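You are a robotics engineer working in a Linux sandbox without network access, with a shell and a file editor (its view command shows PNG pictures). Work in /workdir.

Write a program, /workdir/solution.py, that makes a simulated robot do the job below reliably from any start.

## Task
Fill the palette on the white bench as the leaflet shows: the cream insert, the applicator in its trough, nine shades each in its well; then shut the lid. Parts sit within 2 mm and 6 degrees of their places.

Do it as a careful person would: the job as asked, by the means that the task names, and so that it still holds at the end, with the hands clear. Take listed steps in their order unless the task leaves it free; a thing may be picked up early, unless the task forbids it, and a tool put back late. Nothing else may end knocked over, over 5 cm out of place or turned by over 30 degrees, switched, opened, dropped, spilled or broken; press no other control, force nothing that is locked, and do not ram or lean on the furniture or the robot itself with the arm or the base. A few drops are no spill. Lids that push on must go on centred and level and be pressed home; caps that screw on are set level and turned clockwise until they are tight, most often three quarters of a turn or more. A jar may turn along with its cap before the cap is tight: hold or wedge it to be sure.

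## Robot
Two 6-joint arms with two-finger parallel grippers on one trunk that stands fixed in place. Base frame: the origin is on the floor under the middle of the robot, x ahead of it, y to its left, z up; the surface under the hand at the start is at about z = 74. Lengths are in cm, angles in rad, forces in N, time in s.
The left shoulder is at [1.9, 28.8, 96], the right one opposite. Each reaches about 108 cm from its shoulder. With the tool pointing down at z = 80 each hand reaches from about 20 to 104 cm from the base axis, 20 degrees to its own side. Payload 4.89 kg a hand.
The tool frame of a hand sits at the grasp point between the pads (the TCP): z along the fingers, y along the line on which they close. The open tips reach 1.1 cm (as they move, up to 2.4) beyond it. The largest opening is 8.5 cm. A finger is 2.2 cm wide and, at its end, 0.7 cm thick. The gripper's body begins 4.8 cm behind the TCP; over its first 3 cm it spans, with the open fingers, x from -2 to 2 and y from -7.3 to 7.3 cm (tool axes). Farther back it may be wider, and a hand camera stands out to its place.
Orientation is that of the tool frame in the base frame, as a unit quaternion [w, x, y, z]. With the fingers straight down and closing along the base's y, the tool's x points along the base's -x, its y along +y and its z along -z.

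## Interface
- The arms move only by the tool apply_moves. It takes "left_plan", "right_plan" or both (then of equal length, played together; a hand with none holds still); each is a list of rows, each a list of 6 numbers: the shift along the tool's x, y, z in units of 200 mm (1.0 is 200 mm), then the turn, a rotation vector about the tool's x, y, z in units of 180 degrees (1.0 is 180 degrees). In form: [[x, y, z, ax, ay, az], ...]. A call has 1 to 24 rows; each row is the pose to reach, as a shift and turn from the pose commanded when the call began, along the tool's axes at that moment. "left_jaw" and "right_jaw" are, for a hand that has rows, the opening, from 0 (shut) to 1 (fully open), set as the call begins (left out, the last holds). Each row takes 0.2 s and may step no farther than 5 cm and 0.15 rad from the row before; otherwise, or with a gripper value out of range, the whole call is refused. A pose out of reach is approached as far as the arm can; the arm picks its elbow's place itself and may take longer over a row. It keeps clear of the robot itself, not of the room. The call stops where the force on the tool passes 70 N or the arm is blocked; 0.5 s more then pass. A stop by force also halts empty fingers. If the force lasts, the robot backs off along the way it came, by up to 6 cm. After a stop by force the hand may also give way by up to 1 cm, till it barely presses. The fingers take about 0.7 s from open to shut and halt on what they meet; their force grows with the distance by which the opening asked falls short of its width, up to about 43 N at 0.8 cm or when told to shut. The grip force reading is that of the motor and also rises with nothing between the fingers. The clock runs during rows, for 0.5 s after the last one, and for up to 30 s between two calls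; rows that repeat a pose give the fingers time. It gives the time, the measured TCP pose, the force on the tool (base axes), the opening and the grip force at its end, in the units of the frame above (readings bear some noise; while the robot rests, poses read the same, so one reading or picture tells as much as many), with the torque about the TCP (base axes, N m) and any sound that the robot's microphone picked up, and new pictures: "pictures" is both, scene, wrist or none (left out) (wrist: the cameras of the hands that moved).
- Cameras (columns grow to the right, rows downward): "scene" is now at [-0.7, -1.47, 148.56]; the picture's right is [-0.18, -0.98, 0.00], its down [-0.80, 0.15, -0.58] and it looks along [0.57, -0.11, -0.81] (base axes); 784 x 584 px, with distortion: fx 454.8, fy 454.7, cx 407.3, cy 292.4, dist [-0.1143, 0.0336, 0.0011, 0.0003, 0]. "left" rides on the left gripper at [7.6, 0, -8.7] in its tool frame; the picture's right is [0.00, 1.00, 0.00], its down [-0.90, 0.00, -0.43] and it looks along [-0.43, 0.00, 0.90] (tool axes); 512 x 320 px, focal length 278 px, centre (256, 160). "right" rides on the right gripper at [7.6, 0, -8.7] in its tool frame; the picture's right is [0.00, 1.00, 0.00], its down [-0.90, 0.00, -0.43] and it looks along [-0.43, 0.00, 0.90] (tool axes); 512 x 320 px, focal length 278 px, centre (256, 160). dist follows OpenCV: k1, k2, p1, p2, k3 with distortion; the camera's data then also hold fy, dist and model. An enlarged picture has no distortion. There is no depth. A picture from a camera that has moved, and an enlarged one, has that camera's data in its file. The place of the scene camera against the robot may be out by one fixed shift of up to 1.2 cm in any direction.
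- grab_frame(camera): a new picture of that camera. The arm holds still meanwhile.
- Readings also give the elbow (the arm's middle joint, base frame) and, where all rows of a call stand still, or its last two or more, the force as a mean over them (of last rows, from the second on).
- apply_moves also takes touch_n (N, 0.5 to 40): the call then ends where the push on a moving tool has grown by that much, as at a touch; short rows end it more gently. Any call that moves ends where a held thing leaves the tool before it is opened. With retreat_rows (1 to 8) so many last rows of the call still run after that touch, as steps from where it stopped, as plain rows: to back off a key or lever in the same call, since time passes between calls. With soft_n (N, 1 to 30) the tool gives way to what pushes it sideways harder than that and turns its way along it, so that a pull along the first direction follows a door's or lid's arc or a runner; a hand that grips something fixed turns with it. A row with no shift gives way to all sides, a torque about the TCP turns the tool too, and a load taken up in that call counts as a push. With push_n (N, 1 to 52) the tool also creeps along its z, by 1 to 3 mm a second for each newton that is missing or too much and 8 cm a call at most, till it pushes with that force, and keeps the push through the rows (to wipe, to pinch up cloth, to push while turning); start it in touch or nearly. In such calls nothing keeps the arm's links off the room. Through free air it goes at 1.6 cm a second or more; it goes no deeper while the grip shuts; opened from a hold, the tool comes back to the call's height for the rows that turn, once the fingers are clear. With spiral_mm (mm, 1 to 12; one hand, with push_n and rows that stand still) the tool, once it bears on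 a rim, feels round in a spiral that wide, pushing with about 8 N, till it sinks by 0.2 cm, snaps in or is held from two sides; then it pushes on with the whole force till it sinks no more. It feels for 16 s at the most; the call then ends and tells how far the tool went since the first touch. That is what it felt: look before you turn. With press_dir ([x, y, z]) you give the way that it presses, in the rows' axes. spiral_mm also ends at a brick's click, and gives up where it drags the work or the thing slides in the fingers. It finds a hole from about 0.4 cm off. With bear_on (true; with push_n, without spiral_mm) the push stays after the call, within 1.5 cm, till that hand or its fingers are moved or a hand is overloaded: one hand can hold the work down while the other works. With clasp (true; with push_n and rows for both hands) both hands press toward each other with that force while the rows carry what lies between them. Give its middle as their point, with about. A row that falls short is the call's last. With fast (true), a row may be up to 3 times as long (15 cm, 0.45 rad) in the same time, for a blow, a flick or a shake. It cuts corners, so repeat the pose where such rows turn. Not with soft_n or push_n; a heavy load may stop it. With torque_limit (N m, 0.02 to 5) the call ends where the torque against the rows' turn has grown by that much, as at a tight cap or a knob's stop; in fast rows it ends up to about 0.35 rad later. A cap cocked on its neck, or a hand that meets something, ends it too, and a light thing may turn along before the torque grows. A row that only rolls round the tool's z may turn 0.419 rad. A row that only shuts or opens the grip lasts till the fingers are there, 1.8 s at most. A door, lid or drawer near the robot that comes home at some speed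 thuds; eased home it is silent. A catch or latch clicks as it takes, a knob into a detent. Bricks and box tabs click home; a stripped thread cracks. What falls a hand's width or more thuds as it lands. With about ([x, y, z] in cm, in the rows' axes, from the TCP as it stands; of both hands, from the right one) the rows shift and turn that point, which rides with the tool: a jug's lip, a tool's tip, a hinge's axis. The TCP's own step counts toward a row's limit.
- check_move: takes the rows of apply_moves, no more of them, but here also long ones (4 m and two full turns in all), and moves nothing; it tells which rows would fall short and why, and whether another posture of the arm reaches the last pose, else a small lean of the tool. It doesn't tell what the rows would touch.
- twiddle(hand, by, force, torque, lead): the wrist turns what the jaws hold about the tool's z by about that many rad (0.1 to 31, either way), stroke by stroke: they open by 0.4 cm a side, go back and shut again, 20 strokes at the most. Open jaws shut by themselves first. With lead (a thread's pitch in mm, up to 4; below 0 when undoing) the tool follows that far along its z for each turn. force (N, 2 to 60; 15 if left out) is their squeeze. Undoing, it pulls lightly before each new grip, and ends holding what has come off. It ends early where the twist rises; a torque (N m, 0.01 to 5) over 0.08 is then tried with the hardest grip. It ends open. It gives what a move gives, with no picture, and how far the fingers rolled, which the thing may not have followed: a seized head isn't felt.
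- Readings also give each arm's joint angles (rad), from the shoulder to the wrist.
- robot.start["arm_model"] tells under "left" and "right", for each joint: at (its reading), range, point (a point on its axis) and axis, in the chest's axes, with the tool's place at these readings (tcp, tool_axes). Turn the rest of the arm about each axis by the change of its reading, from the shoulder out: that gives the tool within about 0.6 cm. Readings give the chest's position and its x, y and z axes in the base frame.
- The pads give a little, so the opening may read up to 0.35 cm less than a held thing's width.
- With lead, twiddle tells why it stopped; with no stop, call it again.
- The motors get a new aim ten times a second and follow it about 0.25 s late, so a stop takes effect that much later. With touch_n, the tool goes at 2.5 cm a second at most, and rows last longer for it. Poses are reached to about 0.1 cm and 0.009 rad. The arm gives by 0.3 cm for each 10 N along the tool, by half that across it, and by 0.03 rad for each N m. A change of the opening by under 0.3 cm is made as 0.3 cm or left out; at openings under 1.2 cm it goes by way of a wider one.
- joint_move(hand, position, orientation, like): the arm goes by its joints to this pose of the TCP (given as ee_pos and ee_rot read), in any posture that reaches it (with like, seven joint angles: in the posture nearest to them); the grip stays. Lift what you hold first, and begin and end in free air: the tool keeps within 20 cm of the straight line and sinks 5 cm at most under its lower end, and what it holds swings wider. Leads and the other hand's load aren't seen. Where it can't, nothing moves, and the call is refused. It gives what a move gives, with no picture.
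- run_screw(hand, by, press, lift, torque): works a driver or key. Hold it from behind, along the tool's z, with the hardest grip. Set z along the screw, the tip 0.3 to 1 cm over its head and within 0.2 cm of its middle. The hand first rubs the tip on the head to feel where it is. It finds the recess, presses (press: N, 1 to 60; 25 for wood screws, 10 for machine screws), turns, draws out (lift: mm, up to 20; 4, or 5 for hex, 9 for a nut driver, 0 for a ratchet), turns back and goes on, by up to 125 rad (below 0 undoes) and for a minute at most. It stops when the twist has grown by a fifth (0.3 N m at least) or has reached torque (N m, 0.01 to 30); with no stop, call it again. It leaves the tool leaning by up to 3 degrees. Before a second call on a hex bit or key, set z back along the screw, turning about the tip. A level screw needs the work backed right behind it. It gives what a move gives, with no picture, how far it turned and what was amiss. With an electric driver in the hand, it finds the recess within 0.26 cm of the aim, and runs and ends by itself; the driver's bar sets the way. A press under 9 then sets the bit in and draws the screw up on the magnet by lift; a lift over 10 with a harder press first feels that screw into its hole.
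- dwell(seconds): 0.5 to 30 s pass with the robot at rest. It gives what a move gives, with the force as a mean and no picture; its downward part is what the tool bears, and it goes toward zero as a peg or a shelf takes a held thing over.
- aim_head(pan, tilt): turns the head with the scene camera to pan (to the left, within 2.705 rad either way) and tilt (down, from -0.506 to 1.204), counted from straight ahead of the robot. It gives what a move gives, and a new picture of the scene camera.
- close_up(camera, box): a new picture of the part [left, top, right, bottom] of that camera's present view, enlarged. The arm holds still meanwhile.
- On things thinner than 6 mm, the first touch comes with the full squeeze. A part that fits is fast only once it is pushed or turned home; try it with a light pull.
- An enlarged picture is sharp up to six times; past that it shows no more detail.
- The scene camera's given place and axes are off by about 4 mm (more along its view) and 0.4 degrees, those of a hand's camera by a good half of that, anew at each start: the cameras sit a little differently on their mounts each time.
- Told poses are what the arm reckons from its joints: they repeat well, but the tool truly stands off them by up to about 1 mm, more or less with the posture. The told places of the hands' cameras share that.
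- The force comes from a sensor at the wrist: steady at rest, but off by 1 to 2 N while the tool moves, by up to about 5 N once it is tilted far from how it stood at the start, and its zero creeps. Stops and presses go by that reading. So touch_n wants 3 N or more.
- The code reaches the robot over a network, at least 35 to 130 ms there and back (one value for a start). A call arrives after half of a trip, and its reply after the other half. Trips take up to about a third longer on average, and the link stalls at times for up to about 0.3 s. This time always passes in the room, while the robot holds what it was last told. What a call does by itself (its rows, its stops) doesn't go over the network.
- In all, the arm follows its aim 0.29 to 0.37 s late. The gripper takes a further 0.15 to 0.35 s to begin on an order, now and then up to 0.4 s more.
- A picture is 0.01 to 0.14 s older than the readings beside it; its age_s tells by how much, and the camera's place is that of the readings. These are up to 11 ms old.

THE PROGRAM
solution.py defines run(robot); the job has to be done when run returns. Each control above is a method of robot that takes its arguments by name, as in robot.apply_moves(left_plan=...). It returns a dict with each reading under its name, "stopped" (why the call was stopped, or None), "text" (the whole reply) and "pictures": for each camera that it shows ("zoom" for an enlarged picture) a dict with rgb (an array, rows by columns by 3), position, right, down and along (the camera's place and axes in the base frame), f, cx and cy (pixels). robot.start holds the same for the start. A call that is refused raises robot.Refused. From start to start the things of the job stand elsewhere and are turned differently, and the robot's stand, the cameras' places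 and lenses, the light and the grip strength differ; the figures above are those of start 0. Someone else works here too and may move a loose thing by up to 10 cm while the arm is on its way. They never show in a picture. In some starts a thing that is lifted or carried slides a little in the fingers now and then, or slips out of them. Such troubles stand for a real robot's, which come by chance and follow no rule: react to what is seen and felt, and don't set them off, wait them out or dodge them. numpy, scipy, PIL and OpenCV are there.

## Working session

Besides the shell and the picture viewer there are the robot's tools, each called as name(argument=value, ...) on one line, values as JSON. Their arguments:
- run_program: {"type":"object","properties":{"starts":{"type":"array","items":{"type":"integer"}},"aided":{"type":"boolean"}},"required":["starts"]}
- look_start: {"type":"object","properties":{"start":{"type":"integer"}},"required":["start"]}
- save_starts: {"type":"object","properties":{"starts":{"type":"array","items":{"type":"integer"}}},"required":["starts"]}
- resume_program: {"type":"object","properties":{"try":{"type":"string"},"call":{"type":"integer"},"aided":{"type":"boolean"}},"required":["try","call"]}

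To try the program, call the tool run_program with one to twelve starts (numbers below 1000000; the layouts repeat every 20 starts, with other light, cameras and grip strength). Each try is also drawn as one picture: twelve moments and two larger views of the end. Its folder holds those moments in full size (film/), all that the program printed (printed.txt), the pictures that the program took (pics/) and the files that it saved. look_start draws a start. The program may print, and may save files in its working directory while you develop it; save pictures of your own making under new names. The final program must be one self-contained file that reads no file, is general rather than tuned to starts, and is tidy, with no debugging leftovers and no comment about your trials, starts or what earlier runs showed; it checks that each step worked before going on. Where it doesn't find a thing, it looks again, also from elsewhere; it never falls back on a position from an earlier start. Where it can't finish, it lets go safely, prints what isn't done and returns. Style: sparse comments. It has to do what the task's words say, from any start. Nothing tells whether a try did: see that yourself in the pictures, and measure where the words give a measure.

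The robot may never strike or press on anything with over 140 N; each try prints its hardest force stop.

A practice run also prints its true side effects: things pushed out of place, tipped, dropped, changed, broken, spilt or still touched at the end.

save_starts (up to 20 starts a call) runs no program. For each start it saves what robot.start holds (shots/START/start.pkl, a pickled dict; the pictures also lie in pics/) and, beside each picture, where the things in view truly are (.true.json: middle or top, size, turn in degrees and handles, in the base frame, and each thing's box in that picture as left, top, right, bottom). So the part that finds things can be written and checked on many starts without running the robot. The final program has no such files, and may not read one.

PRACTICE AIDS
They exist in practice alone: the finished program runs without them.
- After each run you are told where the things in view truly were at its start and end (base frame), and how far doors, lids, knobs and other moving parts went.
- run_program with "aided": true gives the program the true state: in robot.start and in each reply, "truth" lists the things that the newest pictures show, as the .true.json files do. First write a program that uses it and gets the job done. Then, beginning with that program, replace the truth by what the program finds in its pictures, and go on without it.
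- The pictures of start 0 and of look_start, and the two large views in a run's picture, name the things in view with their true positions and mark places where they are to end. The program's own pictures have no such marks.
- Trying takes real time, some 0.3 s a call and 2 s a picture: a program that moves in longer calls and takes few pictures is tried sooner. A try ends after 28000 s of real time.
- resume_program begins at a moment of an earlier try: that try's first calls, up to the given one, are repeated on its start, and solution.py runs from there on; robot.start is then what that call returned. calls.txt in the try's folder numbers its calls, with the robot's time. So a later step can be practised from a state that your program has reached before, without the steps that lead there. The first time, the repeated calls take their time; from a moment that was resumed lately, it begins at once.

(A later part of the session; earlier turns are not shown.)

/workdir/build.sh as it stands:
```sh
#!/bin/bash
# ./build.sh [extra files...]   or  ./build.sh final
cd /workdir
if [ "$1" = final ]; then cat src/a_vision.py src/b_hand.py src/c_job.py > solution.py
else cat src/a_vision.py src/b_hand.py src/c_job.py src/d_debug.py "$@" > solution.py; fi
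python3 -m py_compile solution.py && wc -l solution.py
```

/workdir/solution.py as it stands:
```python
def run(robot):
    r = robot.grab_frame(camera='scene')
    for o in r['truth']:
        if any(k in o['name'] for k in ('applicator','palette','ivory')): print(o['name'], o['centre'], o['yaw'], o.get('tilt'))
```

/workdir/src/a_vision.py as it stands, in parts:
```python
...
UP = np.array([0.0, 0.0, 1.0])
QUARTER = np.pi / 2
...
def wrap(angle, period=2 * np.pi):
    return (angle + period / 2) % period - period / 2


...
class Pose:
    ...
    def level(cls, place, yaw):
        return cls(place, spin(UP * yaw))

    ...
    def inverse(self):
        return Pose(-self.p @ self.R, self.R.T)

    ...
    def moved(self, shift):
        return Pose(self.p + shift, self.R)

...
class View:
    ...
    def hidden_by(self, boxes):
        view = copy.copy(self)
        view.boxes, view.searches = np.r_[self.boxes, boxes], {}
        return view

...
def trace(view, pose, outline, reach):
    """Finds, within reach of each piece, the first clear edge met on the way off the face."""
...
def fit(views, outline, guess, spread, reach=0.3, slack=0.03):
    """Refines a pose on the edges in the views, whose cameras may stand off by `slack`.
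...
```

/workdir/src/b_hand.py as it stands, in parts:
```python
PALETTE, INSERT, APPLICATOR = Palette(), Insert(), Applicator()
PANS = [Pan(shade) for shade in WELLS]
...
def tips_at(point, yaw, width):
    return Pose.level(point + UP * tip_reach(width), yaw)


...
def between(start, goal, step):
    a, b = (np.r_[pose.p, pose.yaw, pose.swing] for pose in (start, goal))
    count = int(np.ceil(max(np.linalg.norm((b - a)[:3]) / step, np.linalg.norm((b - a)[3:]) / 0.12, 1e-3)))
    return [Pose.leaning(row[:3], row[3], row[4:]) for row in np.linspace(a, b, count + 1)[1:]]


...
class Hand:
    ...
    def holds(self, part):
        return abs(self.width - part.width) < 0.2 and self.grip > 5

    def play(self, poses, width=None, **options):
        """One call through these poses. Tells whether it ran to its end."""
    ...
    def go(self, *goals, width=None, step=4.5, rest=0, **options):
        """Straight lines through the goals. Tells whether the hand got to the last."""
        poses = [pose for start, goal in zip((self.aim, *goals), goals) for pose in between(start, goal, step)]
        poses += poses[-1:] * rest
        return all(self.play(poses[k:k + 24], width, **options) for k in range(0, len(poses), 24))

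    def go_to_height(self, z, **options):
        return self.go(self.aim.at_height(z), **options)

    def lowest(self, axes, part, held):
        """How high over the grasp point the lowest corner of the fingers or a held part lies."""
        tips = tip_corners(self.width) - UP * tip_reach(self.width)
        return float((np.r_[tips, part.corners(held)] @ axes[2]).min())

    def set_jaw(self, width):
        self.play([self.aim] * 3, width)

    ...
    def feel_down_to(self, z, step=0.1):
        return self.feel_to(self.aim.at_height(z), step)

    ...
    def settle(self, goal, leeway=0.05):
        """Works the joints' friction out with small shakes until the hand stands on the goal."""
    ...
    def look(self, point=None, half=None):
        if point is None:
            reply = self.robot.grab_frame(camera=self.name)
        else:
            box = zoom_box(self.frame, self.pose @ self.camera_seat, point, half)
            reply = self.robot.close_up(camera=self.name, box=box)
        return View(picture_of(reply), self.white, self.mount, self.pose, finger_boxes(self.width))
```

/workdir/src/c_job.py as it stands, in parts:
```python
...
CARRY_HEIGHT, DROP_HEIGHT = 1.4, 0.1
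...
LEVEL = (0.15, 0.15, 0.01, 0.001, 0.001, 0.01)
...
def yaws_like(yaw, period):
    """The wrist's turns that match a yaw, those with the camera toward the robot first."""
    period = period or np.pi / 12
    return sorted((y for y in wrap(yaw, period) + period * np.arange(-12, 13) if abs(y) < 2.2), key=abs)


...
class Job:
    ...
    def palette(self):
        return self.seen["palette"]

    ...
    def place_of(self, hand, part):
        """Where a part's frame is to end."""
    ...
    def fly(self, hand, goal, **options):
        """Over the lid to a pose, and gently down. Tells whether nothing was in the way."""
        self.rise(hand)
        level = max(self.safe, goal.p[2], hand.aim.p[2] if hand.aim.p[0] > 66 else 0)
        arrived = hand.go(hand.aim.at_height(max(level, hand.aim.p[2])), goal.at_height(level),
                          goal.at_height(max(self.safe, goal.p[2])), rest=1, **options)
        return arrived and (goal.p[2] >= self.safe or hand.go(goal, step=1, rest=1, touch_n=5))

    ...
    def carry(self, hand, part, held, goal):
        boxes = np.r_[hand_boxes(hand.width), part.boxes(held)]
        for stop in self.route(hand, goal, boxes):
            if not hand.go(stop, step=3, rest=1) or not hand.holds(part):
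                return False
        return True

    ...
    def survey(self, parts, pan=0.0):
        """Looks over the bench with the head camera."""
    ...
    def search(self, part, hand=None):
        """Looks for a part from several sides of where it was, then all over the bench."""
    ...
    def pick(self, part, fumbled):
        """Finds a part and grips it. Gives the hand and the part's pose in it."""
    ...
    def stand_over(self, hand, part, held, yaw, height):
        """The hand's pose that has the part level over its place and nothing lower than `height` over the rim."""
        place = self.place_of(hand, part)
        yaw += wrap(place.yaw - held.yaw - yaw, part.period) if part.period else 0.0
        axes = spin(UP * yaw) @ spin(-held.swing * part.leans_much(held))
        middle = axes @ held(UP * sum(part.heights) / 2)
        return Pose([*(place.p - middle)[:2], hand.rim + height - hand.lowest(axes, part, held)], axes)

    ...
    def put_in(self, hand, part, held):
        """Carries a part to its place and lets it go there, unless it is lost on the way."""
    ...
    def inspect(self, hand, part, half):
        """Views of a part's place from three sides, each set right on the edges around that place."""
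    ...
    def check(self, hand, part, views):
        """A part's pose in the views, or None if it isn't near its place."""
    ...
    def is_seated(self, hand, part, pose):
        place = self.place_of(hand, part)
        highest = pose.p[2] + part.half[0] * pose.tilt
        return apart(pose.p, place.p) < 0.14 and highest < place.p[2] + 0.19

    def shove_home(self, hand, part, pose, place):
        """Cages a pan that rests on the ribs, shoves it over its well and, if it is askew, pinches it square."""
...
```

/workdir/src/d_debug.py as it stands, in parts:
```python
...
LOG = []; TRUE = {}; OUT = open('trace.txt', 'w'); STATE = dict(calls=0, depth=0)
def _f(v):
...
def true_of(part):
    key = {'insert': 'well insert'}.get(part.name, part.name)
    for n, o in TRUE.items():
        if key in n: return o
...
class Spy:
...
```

```bash
cd /workdir && mkdir -p exp && cat > exp/base.py <<'E'

# ======== experiment scaffolding
def mk(robot, setup, palette):
    robot = Spy(robot); job = Job(robot)
    for hand in job.hands:
        if hand.name in setup:
            hand.mount, hand.rim, hand.middles = np.array(setup[hand.name][0]), setup[hand.name][1], [setup[hand.name][2]]
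        hand.parked = hand.pose.p[2] > 112
    job.seen['palette'] = Pose.level([*palette[:2], 75.16], np.radians(palette[2]))
    return robot, job
def tell(robot, hand, *names):
    r = robot.grab_frame(camera=hand.name)
    return ' | '.join('%s %s t%s y%s' % (n, o['centre'], o.get('tilt'), o.get('yaw')) for n in names for k, o in TRUE.items() if n in k and 'lid' not in k)
S14 = dict(left=([0.062, -0.304, -0.004, -0.001, -0.003, 0.002], 75.16, 0.0), right=([-0.057, 0.112, -0.2, -0.007, 0.003, 0.001], 75.19, 0.12))
BY = {p.name: p for p in PANS + [INSERT, APPLICATOR, PALETTE]}
def P(x, y, z, yaw): return Pose.level([x, y, z], np.radians(yaw))
_rd = Hand.read
def _read(self, reply):
    _rd(self, reply); self.force = reply[self.name + '_contact_force']
Hand.read = _read
def run(robot):
    try: experiment(robot)
    except Exception: print(traceback.format_exc()[-900:])
    pickle.dump(LOG, open('views.pkl', 'wb'))
E
cat > exp/e1.py <<'E'
def experiment(robot):
    robot, job = mk(robot, S14, (38.51, -11.56, -160.5))
    hand = job.hands[0]; part = BY['ivory']
    def creep(goal):
        for pose in between(Pose(hand.pose.p, goal.R), goal, 0.15) + [goal]:
            hand.play([hand.aim.moved(pose.p - hand.pose.p)])
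            v = hand.look(hand.pose([0,0,-2.4]), 2.2)
            print(v.n, hand.pose.p, 'tips %.2f' % hand.tips, hand.force, tell(robot, hand, 'ivory', 'papaya'))
    hand.creep_to = creep
    for k in range(3):
        views = job.inspect(hand, part, 3.3); pose = job.check(hand, part, views); place = job.place_of(hand, part)
        print('check', _f(pose), _f(place), tell(robot, hand, 'applicator'))
        if job.is_seated(hand, part, pose): break
        job.shove_home(hand, part, pose, place)
E
./build.sh exp/base.py exp/e1.py
```

```text
1516 solution.py
```

resume_program(try="021_start14", call=142, aided=true)

```text
start 14: the program ran to its end; ended at 373 s after 102 calls; force stops 0; side effects: pp ivory is still touched; picture: runs/023_start14/film.png
truly, at the start (base frame, cm): papaya palette middle [38.5, -11.6, 74.6], turned -160.0 degrees; nine well insert middle [51.6, -39.6, 75.4], turned -93.0 degrees; square ivory matte pan middle [39.0, 24.7, 75.5], turned -91.0 degrees; round peach metallic pan middle [42.2, -39.2, 75.5], turned -93.0 degrees; square lemon shimmer pan middle [36.5, -32.1, 75.5], turned -93.0 degrees; square pink metallic pan middle [44.8, 11.0, 75.5], turned -91.0 degrees; round coral red matte pan middle [38.9, 17.9, 75.5], turned -91.0 degrees; square marigold satin pan middle [35.9, -45.7, 75.5], turned -93.0 degrees; square lilac matte pan middle [45.0, 24.6, 75.5], turned -91.0 degrees; round berry glitter pan middle [42.5, -32.4, 75.5], turned -93.0 degrees; round cocoa satin pan middle [38.8, 11.1, 75.5], turned -91.0 degrees; sponge applicator middle [54.6, 17.6, 75.6], turned 179.0 degrees; leaflet middle [76.7, -17.0, 87.3], turned -83.0 degrees; papaya palette lid middle [42.9, -23.8,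 79.7], turned to 140.0 degrees (shut 0.0, open 140.0); left eyeshadow tray middle [48.5, 17.7, 74.8], turned -91.0 degrees; square fern shimmer pan middle [44.9, 17.8, 75.5], turned -91.0 degrees
truly, at the end (base frame, cm): papaya palette middle [38.4, -11.2, 74.6], turned -159.0 degrees; nine well insert middle [38.8, -12.3, 74.9], turned -160.0 degrees; square ivory matte pan middle [43.3, -14.5, 75.1], turned -69.0 degrees; round peach metallic pan middle [42.2, -39.2, 75.5], turned -93.0 degrees; square lemon shimmer pan middle [36.5, -32.1, 75.5], turned -93.0 degrees; square pink metallic pan middle [44.8, 11.0, 75.5], turned -91.0 degrees; round coral red matte pan middle [38.9, 17.9, 75.5], turned -91.0 degrees; square marigold satin pan middle [35.9, -45.7, 75.5], turned -93.0 degrees; round berry glitter pan middle [42.5, -32.4, 75.5], turned -93.0 degrees; round cocoa satin pan middle [38.8, 11.1, 75.5], turned -91.0 degrees; sponge applicator middle [36.4, -6.0, 74.7], turned 110.0 degrees; papaya palette lid middle [43.0, -23.3, 79.7], turned to 140.0 degrees (shut 0.0, open 140.0); right eyeshadow tray middle [45.8, -39.4, 74.6], turned -93.0 degrees; round cobalt metallic pan middle [36.2, -38.9, 75.5], turned -93.0 degrees; square fern shimmer pan middle [44.9, 17.8, 75.5], turned -91.0 degrees; square lagoon matte pan middle [41.9, -46.0, 75.5], turned -93.0 degrees
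truly, parts that move: papaya palette lid turns from 0 (shut) to 140 (open) degrees: 140 at the start, 140 to 140 on the way, 140 at the end
6 t0.000> applicator [36.5, -6.2, 74.7] t90 y110.0
5 [ 43.22 -14.77  77.58] tips 75.26 [-0.1, 0.5, 0.0] ivory [43.3, -14.9, 75.1] t7 y-71.0 | papaya [38.5, -11.6, 74.6] t0 y-160.0
6 [ 43.21 -14.59  77.49] tips 75.17 [-0.1, 0.2, 0.6] ivory [43.3, -15.0, 75.1] t8 y-70.0 | papaya [38.4, -11.4, 74.6] t0 y-160.0
7 [ 43.24 -14.49  77.5 ] tips 75.18 [-0.3, 0.6, 0.0] ivory [43.3, -14.9, 75.1] t7 y-70.0 | papaya [38.4, -11.4, 74.6] t0 y-160.0
8 [ 43.01 -14.38  77.51] tips 75.19 [-0.3, 0.0, 0.2] ivory [43.3, -14.7, 75.2] t0 y-70.0 | papaya [38.4, -11.3, 74.6] t0 y-160.0
9 [ 43.11 -14.28  77.51] tips 75.19 [-0.5, 0.4, -0.1] ivory [43.4, -14.6, 75.2] t1 y-70.0 | papaya [38.4, -11.3, 74.6] t0 y-160.0
10 [ 43.   -14.26  77.61] tips 75.29 [-0.3, 0.3, -0.5] ivory [43.3, -14.6, 75.1] t7 y-69.0 | papaya [38.4, -11.3, 74.6] t0 y-160.0
check <43.30 -14.55 75.20 y20.5 t0.124> <43.14 -14.29 75.03 y-159.9 t0.000> applicator [36.4, -6.0, 74.7] t90 y110.0
14 [ 43.28 -14.46  77.57] tips 75.25 [-0.3, 0.5, -0.1] ivory [43.3, -14.6, 75.1] t7 y-69.0 | papaya [38.4, -11.3, 74.6] t0 y-160.0
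15 [ 43.18 -14.27  77.48] tips 75.16 [-0.6, 0.4, 0.0] ivory [43.3, -14.6, 75.1] t7 y-69.0 | papaya [38.4, -11.3, 74.6] t0 y-160.0
16 [ 43.08 -14.2   77.65] tips 75.33 [-0.6, 0.2, 1.7] ivory [43.3, -14.8, 75.3] t3 y-69.0 | papaya [38.4, -11.3, 74.6] t0 y-160.0
17 [ 43.18 -14.16  77.64] tips 75.32 [-1.3, -0.8, 4.7] ivory [43.4, -14.8, 75.2] t0 y-69.0 | papaya [38.4, -11.3, 74.6] t0 y-160.0
18 [ 43.13 -13.94  77.63] tips 75.31 [0.0, -2.1, 6.2] ivory [43.4, -14.6, 75.2] t1 y-69.0 | papaya [38.4, -11.3, 74.6] t0 y-160.0
19 [ 43.13 -13.94  77.62] tips 75.30 [0.3, -1.0, 8.0] ivory [43.4, -14.6, 75.2] t0 y-69.0 | papaya [38.4, -11.3, 74.6] t0 y-160.0
check <43.25 -14.43 75.20 y-159.2 t0.121> <43.13 -14.26 75.03 y-159.8 t0.000> applicator [36.4, -6.0, 74.7] t90 y110.0
23 [ 43.24 -14.35  77.5 ] tips 75.18 [-0.2, 0.3, -0.2] ivory [43.3, -14.5, 75.1] t7 y-69.0 | papaya [38.4, -11.3, 74.6] t0 y-160.0
24 [ 43.12 -14.13  77.5 ] tips 75.18 [-0.1, 0.1, -0.3] ivory [43.3, -14.5, 75.1] t7 y-69.0 | papaya [38.4, -11.3, 74.6] t0 y-160.0
25 [ 43.14 -14.04  77.67] tips 75.35 [-0.4, -0.1, 0.5] ivory [43.3, -14.6, 75.1] t3 y-69.0 | papaya [38.4, -11.2, 74.6] t0 y-159.0
26 [ 43.11 -14.    77.63] tips 75.31 [0.6, -0.8, 3.1] ivory [43.3, -14.6, 75.2] t0 y-69.0 | papaya [38.4, -11.2, 74.6] t0 y-159.0
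27 [ 43.07 -13.93  77.6 ] tips 75.28 [-0.3, -1.3, 5.5] ivory [43.3, -14.5, 75.1] t5 y-69.0 | papaya [38.4, -11.2, 74.6] t0 y-159.0
```

```bash
cd /workdir && ls runs | tr '\n' ' '; cat > miss.py <<'E'
import sys,glob,re,numpy as np,os
n=0
for run in sys.argv[1:]:
  for d in sorted(glob.glob('runs/'+run+'*')):
    if not os.path.exists(d+'/trace.txt'): continue
    st=None
    for l in open(d+'/trace.txt'):
        if m:=re.search(r'jaw \S+ -> (\S+) .* <(\S+) (\S+) (\S+) y(\S+)',l): jaw=[float(m[k]) for k in (2,3,4,5)]
        elif m:=re.search(r'TRUE held (\w+) \[ *(\S+) +(\S+) +(\S+) *\].*est <(\S+) (\S+)',l): held=[float(m[k]) for k in (2,3,4,5,6)]
        elif m:=re.search(r'< find_place +(\w+) V\d+ (\w+) -> <(\S+) (\S+) \S+ y(\S+)',l): pl=np.array([float(m[3]),float(m[4])]); pl0=pl if st is None else pl0
        elif m:=re.search(r'< put_in +(\w+) (\w+)',l): st=(m[1],m[2],jaw,held)
        elif st and (m:=re.search(r'< is_seated +\w+ \w+ <(\S+) (\S+) (\S+) y(\S+) t(\S+)> -> (\w+)',l)):
            if st[1] not in('insert','applicator'):
                n+=1
                if m[6]=='False':
                    a=np.radians(st[2][3]); c,s=np.cos(a),np.sin(a); R=np.array([[c,s],[-s,c]])
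                    e=R@(np.array([float(m[1]),float(m[2])])-pl)
                    print(d[5:],st[0],st[1],'off',e.round(2),'tilt',m[5],'z',m[3],'hand',st[2],'hand-place',(R@(np.array(st[2][:2])-pl0)).round(2),'held',st[3])
            st=None
print(n)
E
python3 miss.py 01 021; grep -n "def shove_home" -A28 src_v1/c_job.py | head -50
```

```text
002_start0 003_start0 004_start0 005_start0 006_start0 007_start1 008_start1 008_start4 009_start0 010_start10 010_start15 010_start2 010_start5 010_start6 010_start7 011_start15 011_start2 011_start5 011_start7 012_start0 013_start0 013_start1 013_start3 014_start0 014_start2 014_start3 014_start9 015_start0 015_start9 016_start11 016_start12 016_start13 016_start14 016_start8 017_start14 018_start14 019_start14 020_start14 021_start11 021_start12 021_start14 021_start16 021_start17 022_start14 023_start14 Traceback (most recent call last):
  File "/workdir/miss.py", line 11, in <module>
    elif m:=re.search(r'< put_in +(\w+) (\w+)',l): st=(m[1],m[2],jaw,held)
                                                                     ^^^^
NameError: name 'held' is not defined. Did you mean: 'help'?
```

```bash
cd /workdir && sed -i 's/^    st=None$/    st=None;held=None/' miss.py && python3 miss.py 01 021; grep -n "def .*home\|def nudge\|def centre" src_v1/c_job.py src_v2/c_job.py
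```

```text
013_start0 left ivory off [-0.08  0.02] tilt 0.118 z 75.05 hand [53.54, -8.23, 77.65, -36.5] hand-place [-0.04 -0.01] held [0.022, 0.053, -1.676, 0.01, 0.02]
013_start1 left ivory off [-0.05 -0.25] tilt 0.053 z 75.23 hand [53.95, -12.82, 77.64, -12.5] hand-place [0.01 0.  ] held [-0.075, 0.031, -1.685, -0.04, 0.0]
014_start0 left ivory off [ 0.04 -0.33] tilt 0.136 z 75.23 hand [53.56, -8.23, 77.69, -36.6] hand-place [-0.03 -0.06] held [0.03, 0.043, -1.715, 0.03, 0.04]
016_start11 left ivory off [ 0.29 -0.14] tilt 0.278 z 74.19 hand [67.97, -20.59, 77.64, -36.4] hand-place [0.01 0.04] held [0.092, -0.066, -1.655, 0.0, -0.04]
016_start14 left ivory off [-0.01 -0.5 ] tilt 0.133 z 75.22 hand [49.35, -10.82, 77.59, 0.9] hand-place [-0.05 -0.02] held [0.059, -0.058, -1.725, -0.03, -0.05]
021_start14 left ivory off [ 0.   -0.21] tilt 0.123 z 75.20 hand [43.2, -14.63, 77.65, 19.1] hand-place [ 0.   -0.02] held [-0.025, -0.076, -1.675, 0.0, -0.01]
021_start14 left lilac off [0.09 0.05] tilt 0.154 z 75.11 hand [39.82, -4.83, 77.67, 19.6] hand-place [-0.02  0.02] held [0.056, -0.087, -1.595, 0.03, -0.0]
021_start17 right marigold off [ 0.05 -0.23] tilt 0.121 z 75.26 hand [60.35, 0.32, 77.68, 6.3] hand-place [ 0.13 -0.02] held [-0.038, 0.024, -1.715, -0.04, 0.02]
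112
src_v1/c_job.py:413:    def pinch_home(self, hand, pose, place):
src_v1/c_job.py:426:    def roll_home(self, hand, pose, place):
src_v2/c_job.py:500:    def pinch_home(self, hand, pose, place):
src_v2/c_job.py:513:    def roll_home(self, hand, pose, place):
```

```bash
cd /workdir && for r in 013_start1 014_start0 016_start14; do echo $r; grep -B3 "< put_in.*ivory" runs/$r/trace.txt | head -4 | cut -c1-170; done; for r in 017 018 019 020; do echo "== $r"; tail -32 runs/${r}_start14/solution.py | grep -v "^ *$" | tail -14; cat runs/${r}_start14/printed.txt | tail -8; done; sed -n 500,512p src_v2/c_job.py
```

```text
013_start1
[167]    < fit (V52)  <51.28 -8.78 75.01 y167.7 t0.000> (0.15 0.15 0.01 0.00 0.00 0.01) -> (<51.34 -8.77 75.01 y167.6 t0.000> 1.00)
[167]   < find_place  left V52 ivory -> <53.94 -12.82 75.06 y167.6 t0.000>
[168]   jaw 3.25 -> 3.28 0.10 lift -0.30 <53.95 -12.82 77.64 y-12.5 t0.006>
[168]  < put_in  left ivory <-0.01 0.02 -1.75 y-0.0 t0.005> -> None
014_start0
[125]    < fit (V42)  <48.79 -8.97 75.01 y-126.4 t0.000> (0.15 0.15 0.01 0.00 0.00 0.01) -> (<48.87 -8.93 75.01 y-126.2 t0.000> 1.00)
[125]   < find_place  left V42 ivory -> <53.62 -8.20 75.06 y-126.2 t0.000>
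[126]   jaw 3.25 -> 3.27 0.00 lift -0.10 <53.56 -8.23 77.69 y-36.6 t0.006>
[126]  < put_in  left ivory <-0.01 0.04 -1.71 y0.0 t0.006> -> None
016_start14
[185]   < find_place  left V54 ivory -> <49.40 -10.80 75.04 y-179.6 t0.000>
[186]   jaw 2.75 -> 2.76 0.10 lift 0.00 <49.35 -10.82 77.58 y0.9 t0.002>
[187]   jaw 3.25 -> 3.28 0.00 lift -0.30 <49.35 -10.82 77.59 y0.9 t0.002>
[187]  < put_in  left ivory <-0.02 -0.06 -1.71 y-0.0 t0.004> -> None
== 017
import numpy as np, cv2
def run(robot):
    n=[0]
    def look(tag):
        r=robot.grab_frame(camera='left')
        cv2.imwrite('step%d.png'%n[0], next(iter(r['pictures'].values()))['rgb'][...,::-1]); n[0]+=1
        print(tag,[(o['name'][:12],o['centre'],o.get('tilt')) for o in r['truth'] if 'ivory' in o['name'] or o['name']=='papaya palette' or 'insert' in o['name']])
    def jaw(w):
        r=robot.apply_moves(left_plan=[[0]*6]*3,left_jaw=w/8.5)
        print('jaw',w,r['left_ee_pos'],r['left_gripper_width'],r['left_contact_force'],r['stopped'],[l for l in r['text'].splitlines() if 'heard' in l])
    look('before'); jaw(2.75); look('a'); jaw(3.25); look('b')
    robot.apply_moves(left_plan=[[0,0,-0.006*k,0,0,0] for k in range(1,6)]); look('lifted')
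before [('papaya palet', [46.0, -6.4, 74.6], 0), ('nine well in', [46.0, -7.5, 74.9], 0), ('square ivory', [49.4, -10.8, 75.7], 0)]
jaw 2.75 [49.35, -10.84, 77.59] 2.76 [0.0, 0.5, -0.2] None []
a [('papaya palet', [46.0, -6.1, 74.6], 0), ('nine well in', [46.0, -7.1, 74.9], 0), ('square ivory', [49.5, -10.9, 75.1], 8)]
jaw 3.25 [49.35, -10.84, 77.6] 3.28 [0.1, 0.7, -0.2] None []
b [('papaya palet', [46.0, -6.1, 74.6], 0), ('nine well in', [46.0, -7.1, 74.9], 0), ('square ivory', [49.5, -10.9, 75.1], 8)]
lifted [('papaya palet', [46.0, -6.1, 74.6], 0), ('nine well in', [46.0, -7.1, 74.9], 0), ('square ivory', [49.5, -10.9, 75.1], 8)]
== 018
import numpy as np, cv2
def run(robot):
    n=[0]
    def look(tag,box=None):
        r=robot.close_up(camera='left',box=[170,170,342,278])
        cv2.imwrite('step%d.png'%n[0], next(iter(r['pictures'].values()))['rgb'][...,::-1]); n[0]+=1
        print(tag,[(o['name'][:12],o['centre'],o.get('tilt')) for o in r['truth'] if 'ivory' in o['name'] or o['name']=='papaya palette'])
    def jaw(w,rows=3):
        r=robot.apply_moves(left_plan=[[0]*6]*rows,left_jaw=w/8.5)
        print('jaw',w,r['left_ee_pos'],r['left_gripper_width'],r['left_contact_force'],r['stopped'],[l for l in r['text'].splitlines() if 'heard' in l])
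    look('before')
    r=robot.apply_moves(left_plan=[[0,0,-0.004*k,0,0,0] for k in range(1,4)]); print(r['left_ee_pos']); look('raised')
    jaw(2.75); look('a')
before [('papaya palet', [46.0, -6.4, 74.6], 0), ('square ivory', [49.4, -10.8, 75.7], 0)]
[49.33, -10.75, 77.82]
raised [('papaya palet', [46.0, -6.4, 74.6], 0), ('square ivory', [49.4, -10.8, 76.0], 0)]
jaw 2.75 [49.33, -10.73, 77.92] 2.76 [-0.1, 0.4, -0.5] None []
a [('papaya palet', [46.0, -6.4, 74.6], 0), ('square ivory', [49.4, -11.1, 75.1], 7)]
== 019
import numpy as np, cv2
def run(robot):
    n=[0]
    def look(tag,box=None):
        r=robot.close_up(camera='left',box=[170,170,342,278])
        cv2.imwrite('step%d.png'%n[0], next(iter(r['pictures'].values()))['rgb'][...,::-1]); n[0]+=1
        print(tag,[(o['name'][:12],o['centre'],o.get('tilt')) for o in r['truth'] if 'ivory' in o['name'] or o['name']=='papaya palette'])
    def jaw(w,rows=3):
        r=robot.apply_moves(left_plan=[[0]*6]*rows,left_jaw=w/8.5)
        print('jaw',w,r['left_ee_pos'],r['left_gripper_width'],r['left_contact_force'],r['stopped'],[l for l in r['text'].splitlines() if 'heard' in l])
    look('before')
    jaw(2.52); look('a'); jaw(2.85); look('b')
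before [('papaya palet', [46.0, -6.4, 74.6], 0), ('square ivory', [49.4, -10.8, 75.7], 0)]
jaw 2.52 [49.33, -10.84, 77.61] 2.48 [-0.2, 0.7, -0.2] None []
a [('papaya palet', [46.2, -6.6, 74.6], 0), ('square ivory', [49.4, -11.0, 74.9], 0)]
jaw 2.85 [49.33, -10.84, 77.61] 2.88 [0.0, 0.8, -0.5] None []
b [('papaya palet', [46.2, -6.6, 74.6], 0), ('square ivory', [49.4, -11.0, 74.9], 0)]
== 020
import numpy as np, cv2
def run(robot):
    n=[0]
    def look(tag,box=None):
        r=robot.close_up(camera='left',box=[170,170,342,278])
        cv2.imwrite('step%d.png'%n[0], next(iter(r['pictures'].values()))['rgb'][...,::-1]); n[0]+=1
        print(tag,[(o['name'][:12],o['centre'],o.get('tilt')) for o in r['truth'] if 'ivory' in o['name'] or o['name']=='papaya palette'])
    def jaw(w,rows=3):
        r=robot.apply_moves(left_plan=[[0]*6]*rows,left_jaw=w/8.5)
        print('jaw',w,r['left_ee_pos'],r['left_gripper_width'],r['left_contact_force'],r['stopped'],[l for l in r['text'].splitlines() if 'heard' in l])
    look('before')
    jaw(2.92); look('a'); print(robot.apply_moves(left_plan=[[0]*6],left_jaw=3.05/8.5)['text'][:1200])
right_gripper_width: 4.76
right_grip_force: 0.0
right_joint angles: [-0.34, -0.049, 0.0, 1.628, 1.578, 1.571, -0.337]
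right_elbow: [4.3, -40.6, 138.41]
left joints allow a turn about the tool's z of: [3.665, -2.269]
chest position: [-0.0, -0.01, 95.98]
chest axes: [[1.0, 0.0, 0.0], [0.0, 1.0, 0.0], [0.0, 0.0, 1.0]]
head pan, tilt: [0.0, 0.918]
    def pinch_home(self, hand, pose, place):
        """Shuts the fingers over a well, which shoves a pan that rests on its ribs until it drops in."""
        off = place.local(pose.p)[:2] - 1.3 * (place.R.T @ pose.R[:, 2])[:2]
        along_y = abs(off[1]) > abs(off[0])
        yaw = yaws_like(place.yaw + (0 if along_y else QUARTER), np.pi)[0]
        stand = Pose.level(place.p, yaw)
        x, y, _ = stand.local(pose.p)
        opening = 2 * (PAN_HALF + abs(y) + 0.45)
        if self.fly(hand, tips_at(stand([x, -hand.middle, 1.2]), yaw, opening), width=opening):
            hand.feel_down_to(hand.rim + 0.03 + tip_reach(2.6))
            hand.set_jaw(2.2)
            hand.set_jaw(3.2)
```

```bash
cd /workdir && cat > exp/e2.py <<'E'
def experiment(robot):
    robot = Spy(robot); job = Job(robot)
    job.survey([PALETTE, *job.left_to_do])
    def find_place(hand, view, part):
        expected = job.place_of(hand, PALETTE)
        if view.focal > 500 and hand.pose.p[2] < 82: view = hand.look().hidden_by(view.boxes)
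        pose, share = fit([view], PALETTE.outline, expected, LEVEL)
        return pose @ expected.inverse() @ job.place_of(hand, part) if share > 0.5 else None
    job.find_place = find_place
    rel = {}
    sj = Hand.set_jaw
    def jaw(self, w):
        rel['pose'] = self.pose; sj(self, w)
    Hand.set_jaw = jaw
    ih = job.in_hand
    def in_hand(*a):
        rel['held'] = ih(*a); return rel['held']
    job.in_hand = in_hand
    for part in PANS:
        hand, held = job.pick(part, False)
        job.put_in(hand, part, held)
        at = rel['pose'] @ rel['held']; before = job.palette; t0 = true_of(part)['centre']
        views = job.inspect(hand, part, 8)
        pose = job.check(hand, part, views)
        R = rel['pose'].R
        print(hand.name, part.name, 'drift', ((pose.p - at.p) @ R)[:2], 'turn %.1f' % np.degrees(wrap(pose.yaw - at.yaw, QUARTER)), 'pal', ((job.palette.p - before.p) @ R)[:2], 'true', (np.array(true_of(part)['centre']) - t0) @ R)
E
./build.sh exp/base.py exp/e2.py
```

```text
1528 solution.py
```

run_program(starts=[14], aided=true)

```text
start 14: the program ran to its end; ended at 660 s after 389 calls; force stops 0; side effects: none; picture: runs/024_start14/film.png
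truly, at the start (base frame, cm): papaya palette middle [38.5, -11.6, 74.6], turned -160.0 degrees; nine well insert middle [51.6, -39.6, 75.4], turned -93.0 degrees; square ivory matte pan middle [39.0, 24.7, 75.5], turned -91.0 degrees; round peach metallic pan middle [42.2, -39.2, 75.5], turned -93.0 degrees; square lemon shimmer pan middle [36.5, -32.1, 75.5], turned -93.0 degrees; square pink metallic pan middle [44.8, 11.0, 75.5], turned -91.0 degrees; round coral red matte pan middle [38.9, 17.9, 75.5], turned -91.0 degrees; square marigold satin pan middle [35.9, -45.7, 75.5], turned -93.0 degrees; square lilac matte pan middle [45.0, 24.6, 75.5], turned -91.0 degrees; round berry glitter pan middle [42.5, -32.4, 75.5], turned -93.0 degrees; round cocoa satin pan middle [38.8, 11.1, 75.5], turned -91.0 degrees; sponge applicator middle [54.6, 17.6, 75.6], turned 179.0 degrees; leaflet middle [76.7, -17.0, 87.3], turned -83.0 degrees; papaya palette lid middle [42.9, -23.8, 79.7], turned to 140.0 degrees (shut 0.0, open 140.0); left eyeshadow tray middle [48.5, 17.7, 74.8], turned -91.0 degrees; square fern shimmer pan middle [44.9, 17.8, 75.5], turned -91.0 degrees
truly, at the end (base frame, cm): papaya palette middle [38.1, -8.5, 74.6], turned -156.0 degrees; nine well insert middle [51.6, -39.6, 75.4], turned -93.0 degrees; square ivory matte pan middle [43.1, -11.6, 74.9], turned -66.0 degrees; round peach metallic pan middle [39.5, -12.2, 74.9], turned -67.0 degrees; square lemon shimmer pan middle [36.7, -13.9, 74.9], turned -156.0 degrees; square pink metallic pan middle [41.8, -8.4, 74.9], turned -67.0 degrees; round coral red matte pan middle [38.4, -9.5, 74.9], turned -67.0 degrees; square marigold satin pan middle [35.5, -11.4, 74.9], turned -67.0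 degrees; square lilac matte pan middle [40.2, -5.0, 74.9], turned -67.0 degrees; round berry glitter pan middle [36.8, -5.8, 74.9], turned -129.0 degrees; round cocoa satin pan middle [34.0, -7.7, 74.9], turned -66.0 degrees; sponge applicator middle [54.6, 17.6, 75.6], turned 179.0 degrees; papaya palette lid middle [43.2, -20.4, 79.7], turned to 140.0 degrees (shut 0.0, open 140.0); square fern shimmer pan middle [44.9, 17.8, 75.5], turned -91.0 degrees; left eyeshadow tray middle [48.5, 17.7, 74.8], turned -91.0 degrees; round cobalt metallic pan middle [36.2, -38.9, 75.5], turned -93.0 degrees
truly, parts that move: papaya palette lid turns from 0 (shut) to 140 (open) degrees: 140 at the start, 140 to 140 on the way, 140 at the end
left ivory drift [-0.047 -0.42 ] turn 1.1 pal [-0.031 -0.018] true [0. 0. 0.]
right peach drift [-0.213  0.482] turn -19.5 pal [-0.003  0.011] true [0. 0. 0.]
right lemon drift [-0.094  0.067] turn 0.1 pal [-0.02   0.039] true [0. 0. 0.]
left pink drift [ 0.087 -0.356] turn -0.5 pal [-0.017  0.001] true [0. 0. 0.]
left coral drift [-0.019  0.076] turn 0.1 pal [0.009 0.01 ] true [0. 0. 0.]
right marigold drift [-0.109 -0.566] turn -0.2 pal [-0.028 -0.002] true [0. 0. 0.]
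left lilac drift [0.014 0.019] turn -0.7 pal [0.016 0.039] true [0. 0. 0.]
right berry drift [-0.087  0.559] turn -23.4 pal [-0.047  0.004] true [0. 0. 0.]
left cocoa drift [0.005 0.086] turn -0.3 pal [0.027 0.05 ] true [0. 0. 0.]
```

```bash
cd /workdir && cat > exp/e3.py <<'E'
def experiment(robot):
    robot, job = mk(robot, S14, (38.51, -11.56, -160.5))
    hand = job.hands[0]; part = BY['ivory']
    def say(tag): print(tag, hand.pose.p, 'tips %.2f' % hand.tips, hand.force, tell(robot, hand, 'ivory', 'papaya'), hand.stopped)
    for k in range(3):
        views = job.inspect(hand, part, 3.3); pose = job.check(hand, part, views); place = job.place_of(hand, part)
        print('check', _f(pose), _f(place), tell(robot, hand, 'applicator'))
        if job.is_seated(hand, part, pose): break
        shift = (place.p - pose.p) * [1, 1, 0]
        yaw = yaws_like(place.yaw, np.pi)[0]
        above = tips_at(pose.p + shift + 0.7 * UP, yaw, 0)
        job.fly(hand, above, width=0.0); say('above')
        hand.feel_down_to(above.p[2] - 1.0); say('touch')
        hand.play([hand.aim] * 2, push_n=3); say('push')
        for _ in range(3):
            hand.go(hand.aim.moved(shift * 0.6), step=0.04, push_n=3); say('slid')
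E
./build.sh exp/base.py exp/e3.py
```

```text
1518 solution.py
```

resume_program(try="021_start14", call=142, aided=true)

```text
start 14: the program ran to its end; ended at 349 s after 66 calls; force stops 0; side effects: pp ivory is still touched; picture: runs/025_start14/film.png
truly, at the start (base frame, cm): papaya palette middle [38.5, -11.6, 74.6], turned -160.0 degrees; nine well insert middle [51.6, -39.6, 75.4], turned -93.0 degrees; square ivory matte pan middle [39.0, 24.7, 75.5], turned -91.0 degrees; round peach metallic pan middle [42.2, -39.2, 75.5], turned -93.0 degrees; square lemon shimmer pan middle [36.5, -32.1, 75.5], turned -93.0 degrees; square pink metallic pan middle [44.8, 11.0, 75.5], turned -91.0 degrees; round coral red matte pan middle [38.9, 17.9, 75.5], turned -91.0 degrees; square marigold satin pan middle [35.9, -45.7, 75.5], turned -93.0 degrees; square lilac matte pan middle [45.0, 24.6, 75.5], turned -91.0 degrees; round berry glitter pan middle [42.5, -32.4, 75.5], turned -93.0 degrees; round cocoa satin pan middle [38.8, 11.1, 75.5], turned -91.0 degrees; sponge applicator middle [54.6, 17.6, 75.6], turned 179.0 degrees; leaflet middle [76.7, -17.0, 87.3], turned -83.0 degrees; papaya palette lid middle [42.9, -23.8, 79.7], turned to 140.0 degrees (shut 0.0, open 140.0); left eyeshadow tray middle [48.5, 17.7, 74.8], turned -91.0 degrees; square fern shimmer pan middle [44.9, 17.8, 75.5], turned -91.0 degrees
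truly, at the end (base frame, cm): papaya palette middle [37.8, -10.8, 74.6], turned -158.0 degrees; nine well insert middle [38.3, -11.7, 74.9], turned -158.0 degrees; square ivory matte pan middle [42.7, -13.5, 74.9], turned -68.0 degrees; round peach metallic pan middle [42.2, -39.2, 75.5], turned -93.0 degrees; square lemon shimmer pan middle [36.5, -32.1, 75.5], turned -93.0 degrees; square pink metallic pan middle [44.8, 11.0, 75.5], turned -91.0 degrees; round coral red matte pan middle [38.9, 17.9, 75.5], turned -91.0 degrees; square marigold satin pan middle [35.9, -45.7, 75.5], turned -93.0 degrees; round berry glitter pan middle [42.5, -32.4, 75.5], turned -93.0 degrees; round cocoa satin pan middle [38.8, 11.1, 75.5], turned -91.0 degrees; sponge applicator middle [35.8, -5.6, 74.7], turned 113.0 degrees; papaya palette lid middle [42.7, -22.8, 79.7], turned to 140.0 degrees (shut 0.0, open 140.0); right eyeshadow tray middle [45.8, -39.4, 74.6], turned -93.0 degrees; round cobalt metallic pan middle [36.2, -38.9, 75.5], turned -93.0 degrees; square lagoon matte pan middle [41.9, -46.0, 75.5], turned -93.0 degrees; square fern shimmer pan middle [44.9, 17.8, 75.5], turned -91.0 degrees
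truly, parts that move: papaya palette lid turns from 0 (shut) to 140 (open) degrees: 140 at the start, 140 to 140 on the way, 140 at the end
6, 74.6] t0 y-160.0 None
slid [ 43.17 -14.38  77.53] tips 75.14 [0.0, -1.0, 2.4] ivory [43.4, -15.0, 75.1] t7 y-72.0 | papaya [38.5, -11.6, 74.6] t0 y-160.0 None
slid [ 43.07 -14.2   77.53] tips 75.14 [0.2, -0.5, 3.2] ivory [43.3, -14.9, 75.1] t7 y-72.0 | papaya [38.5, -11.6, 74.6] t0 y-160.0 None
check <43.31 -14.84 75.19 y-162.0 t0.118> <43.23 -14.61 75.03 y-160.9 t0.000> applicator [36.5, -6.2, 74.7] t90 y110.0
above [ 43.21 -14.64  78.26] tips 75.87 [-0.1, 0.6, -0.1] ivory [43.3, -14.9, 75.1] t7 y-72.0 | papaya [38.5, -11.6, 74.6] t0 y-160.0 None
touch [ 43.23 -14.67  77.6 ] tips 75.21 [-0.3, 0.6, 1.6] ivory [43.4, -15.2, 75.1] t7 y-72.0 | papaya [38.5, -11.6, 74.6] t0 y-160.0 stopped in row 10 (left hand): the force on the tool changed by as much as was asked; the commanded pose now lies on the row's line, as far along as the tool got
push [ 43.23 -14.67  77.58] tips 75.19 [-0.1, 0.6, 2.7] ivory [43.4, -15.2, 75.1] t8 y-72.0 | papaya [38.5, -11.6, 74.6] t0 y-160.0 None
slid [ 43.17 -14.53  77.58] tips 75.19 [0.8, 0.2, 2.7] ivory [43.4, -15.1, 75.1] t8 y-72.0 | papaya [38.5, -11.6, 74.6] t0 y-160.0 None
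slid [ 43.13 -14.4   77.54] tips 75.15 [-0.1, -0.3, 3.1] ivory [43.3, -15.0, 75.1] t7 y-72.0 | papaya [38.5, -11.6, 74.6] t0 y-160.0 None
slid [ 43.09 -14.26  77.53] tips 75.14 [0.0, -0.1, 3.0] ivory [43.3, -14.9, 75.1] t7 y-72.0 | papaya [38.5, -11.6, 74.6] t0 y-160.0 None
check <43.29 -14.81 75.19 y-162.1 t0.119> <43.22 -14.61 75.03 y-160.4 t0.000> applicator [36.5, -6.2, 74.7] t90 y110.0
above [ 43.21 -14.63  78.24] tips 75.85 [-0.4, 0.5, 0.1] ivory [43.3, -14.9, 75.1] t7 y-72.0 | papaya [38.5, -11.6, 74.6] t0 y-160.0 None
touch [ 43.22 -14.59  77.44] tips 75.05 [-0.2, 0.6, 0.4] ivory [43.0, -14.2, 74.9] t0 y-70.0 | papaya [38.1, -11.1, 74.6] t0 y-160.0 stopped in row 10 (left hand): the force on the tool changed by as much as was asked; the commanded pose now lies on the row's line, as far along as the tool got
push [ 43.25 -14.62  77.39] tips 75.00 [0.1, 0.1, 3.5] ivory [42.7, -13.5, 74.9] t1 y-68.0 | papaya [37.8, -10.8, 74.6] t0 y-158.0 None
slid [ 43.18 -14.51  77.41] tips 75.02 [1.0, -0.6, 2.4] ivory [42.7, -13.5, 74.9] t1 y-68.0 | papaya [37.8, -10.8, 74.6] t0 y-158.0 None
slid [ 43.17 -14.43  77.42] tips 75.03 [-0.1, -1.1, 2.4] ivory [42.7, -13.5, 74.9] t1 y-68.0 | papaya [37.8, -10.8, 74.6] t0 y-158.0 None
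slid [ 43.13 -14.25  77.43] tips 75.04 [0.2, -1.6, 3.2] ivory [42.7, -13.5, 74.9] t1 y-68.0 | papaya [37.8, -10.8, 74.6] t0 y-158.0 None
```

```bash
cd /workdir && cat > exp/e4.py <<'E'
VARIANTS = [(0.7, 2.2, [2.7]), (0.7, 2.2, [5.0]), (0.42, 2.2, [3.0]), (0.7, 2.45, [2.8]), (0.7, 1.5, [3.0])]
def experiment(robot):
    robot = Spy(robot); job = Job(robot)
    job.survey([PALETTE, *job.left_to_do])
    out = []
    first = int(robot.start['left_ee_pos'][0] * 100) % len(VARIANTS)
    for k, part in enumerate(PANS):
        v = (k + first) % len(VARIANTS)
        part.depth, part.squeeze, jaws = VARIANTS[v]
        hand, held = job.pick(part, False)
        hand.go_to_height(hand.rim + CARRY_HEIGHT - hand.lowest(hand.aim.R, part, held), step=0.6)
        yaw = yaws_like(job.palette.yaw, QUARTER)[0]
        job.carry(hand, part, held, job.stand_over(hand, part, held, yaw, CARRY_HEIGHT))
        goal = job.stand_over(hand, part, held, yaw, 0.12)
        hand.go(goal, step=0.5, rest=2); hand.settle(goal)
        if not hand.holds(part): continue
        tell(robot, hand); t0 = np.array(true_of(part)['centre']); p0 = np.array(TRUE['papaya palette']['centre'])
        for w in jaws: hand.set_jaw(w)
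        tell(robot, hand); R = hand.pose.R
        d = (np.array(true_of(part)['centre']) - t0) @ R; dp = (np.array(TRUE['papaya palette']['centre']) - p0) @ R
        out.append('V%d %s %s %.2f %.2f pal %.1f %.1f' % (v, hand.name[0], part.shape[0], d[0], d[1], dp[0], dp[1]))
    open('res.txt', 'w').write('\n'.join(out) + '\n')
E
./build.sh exp/base.py exp/e4.py
```

```text
1524 solution.py
```

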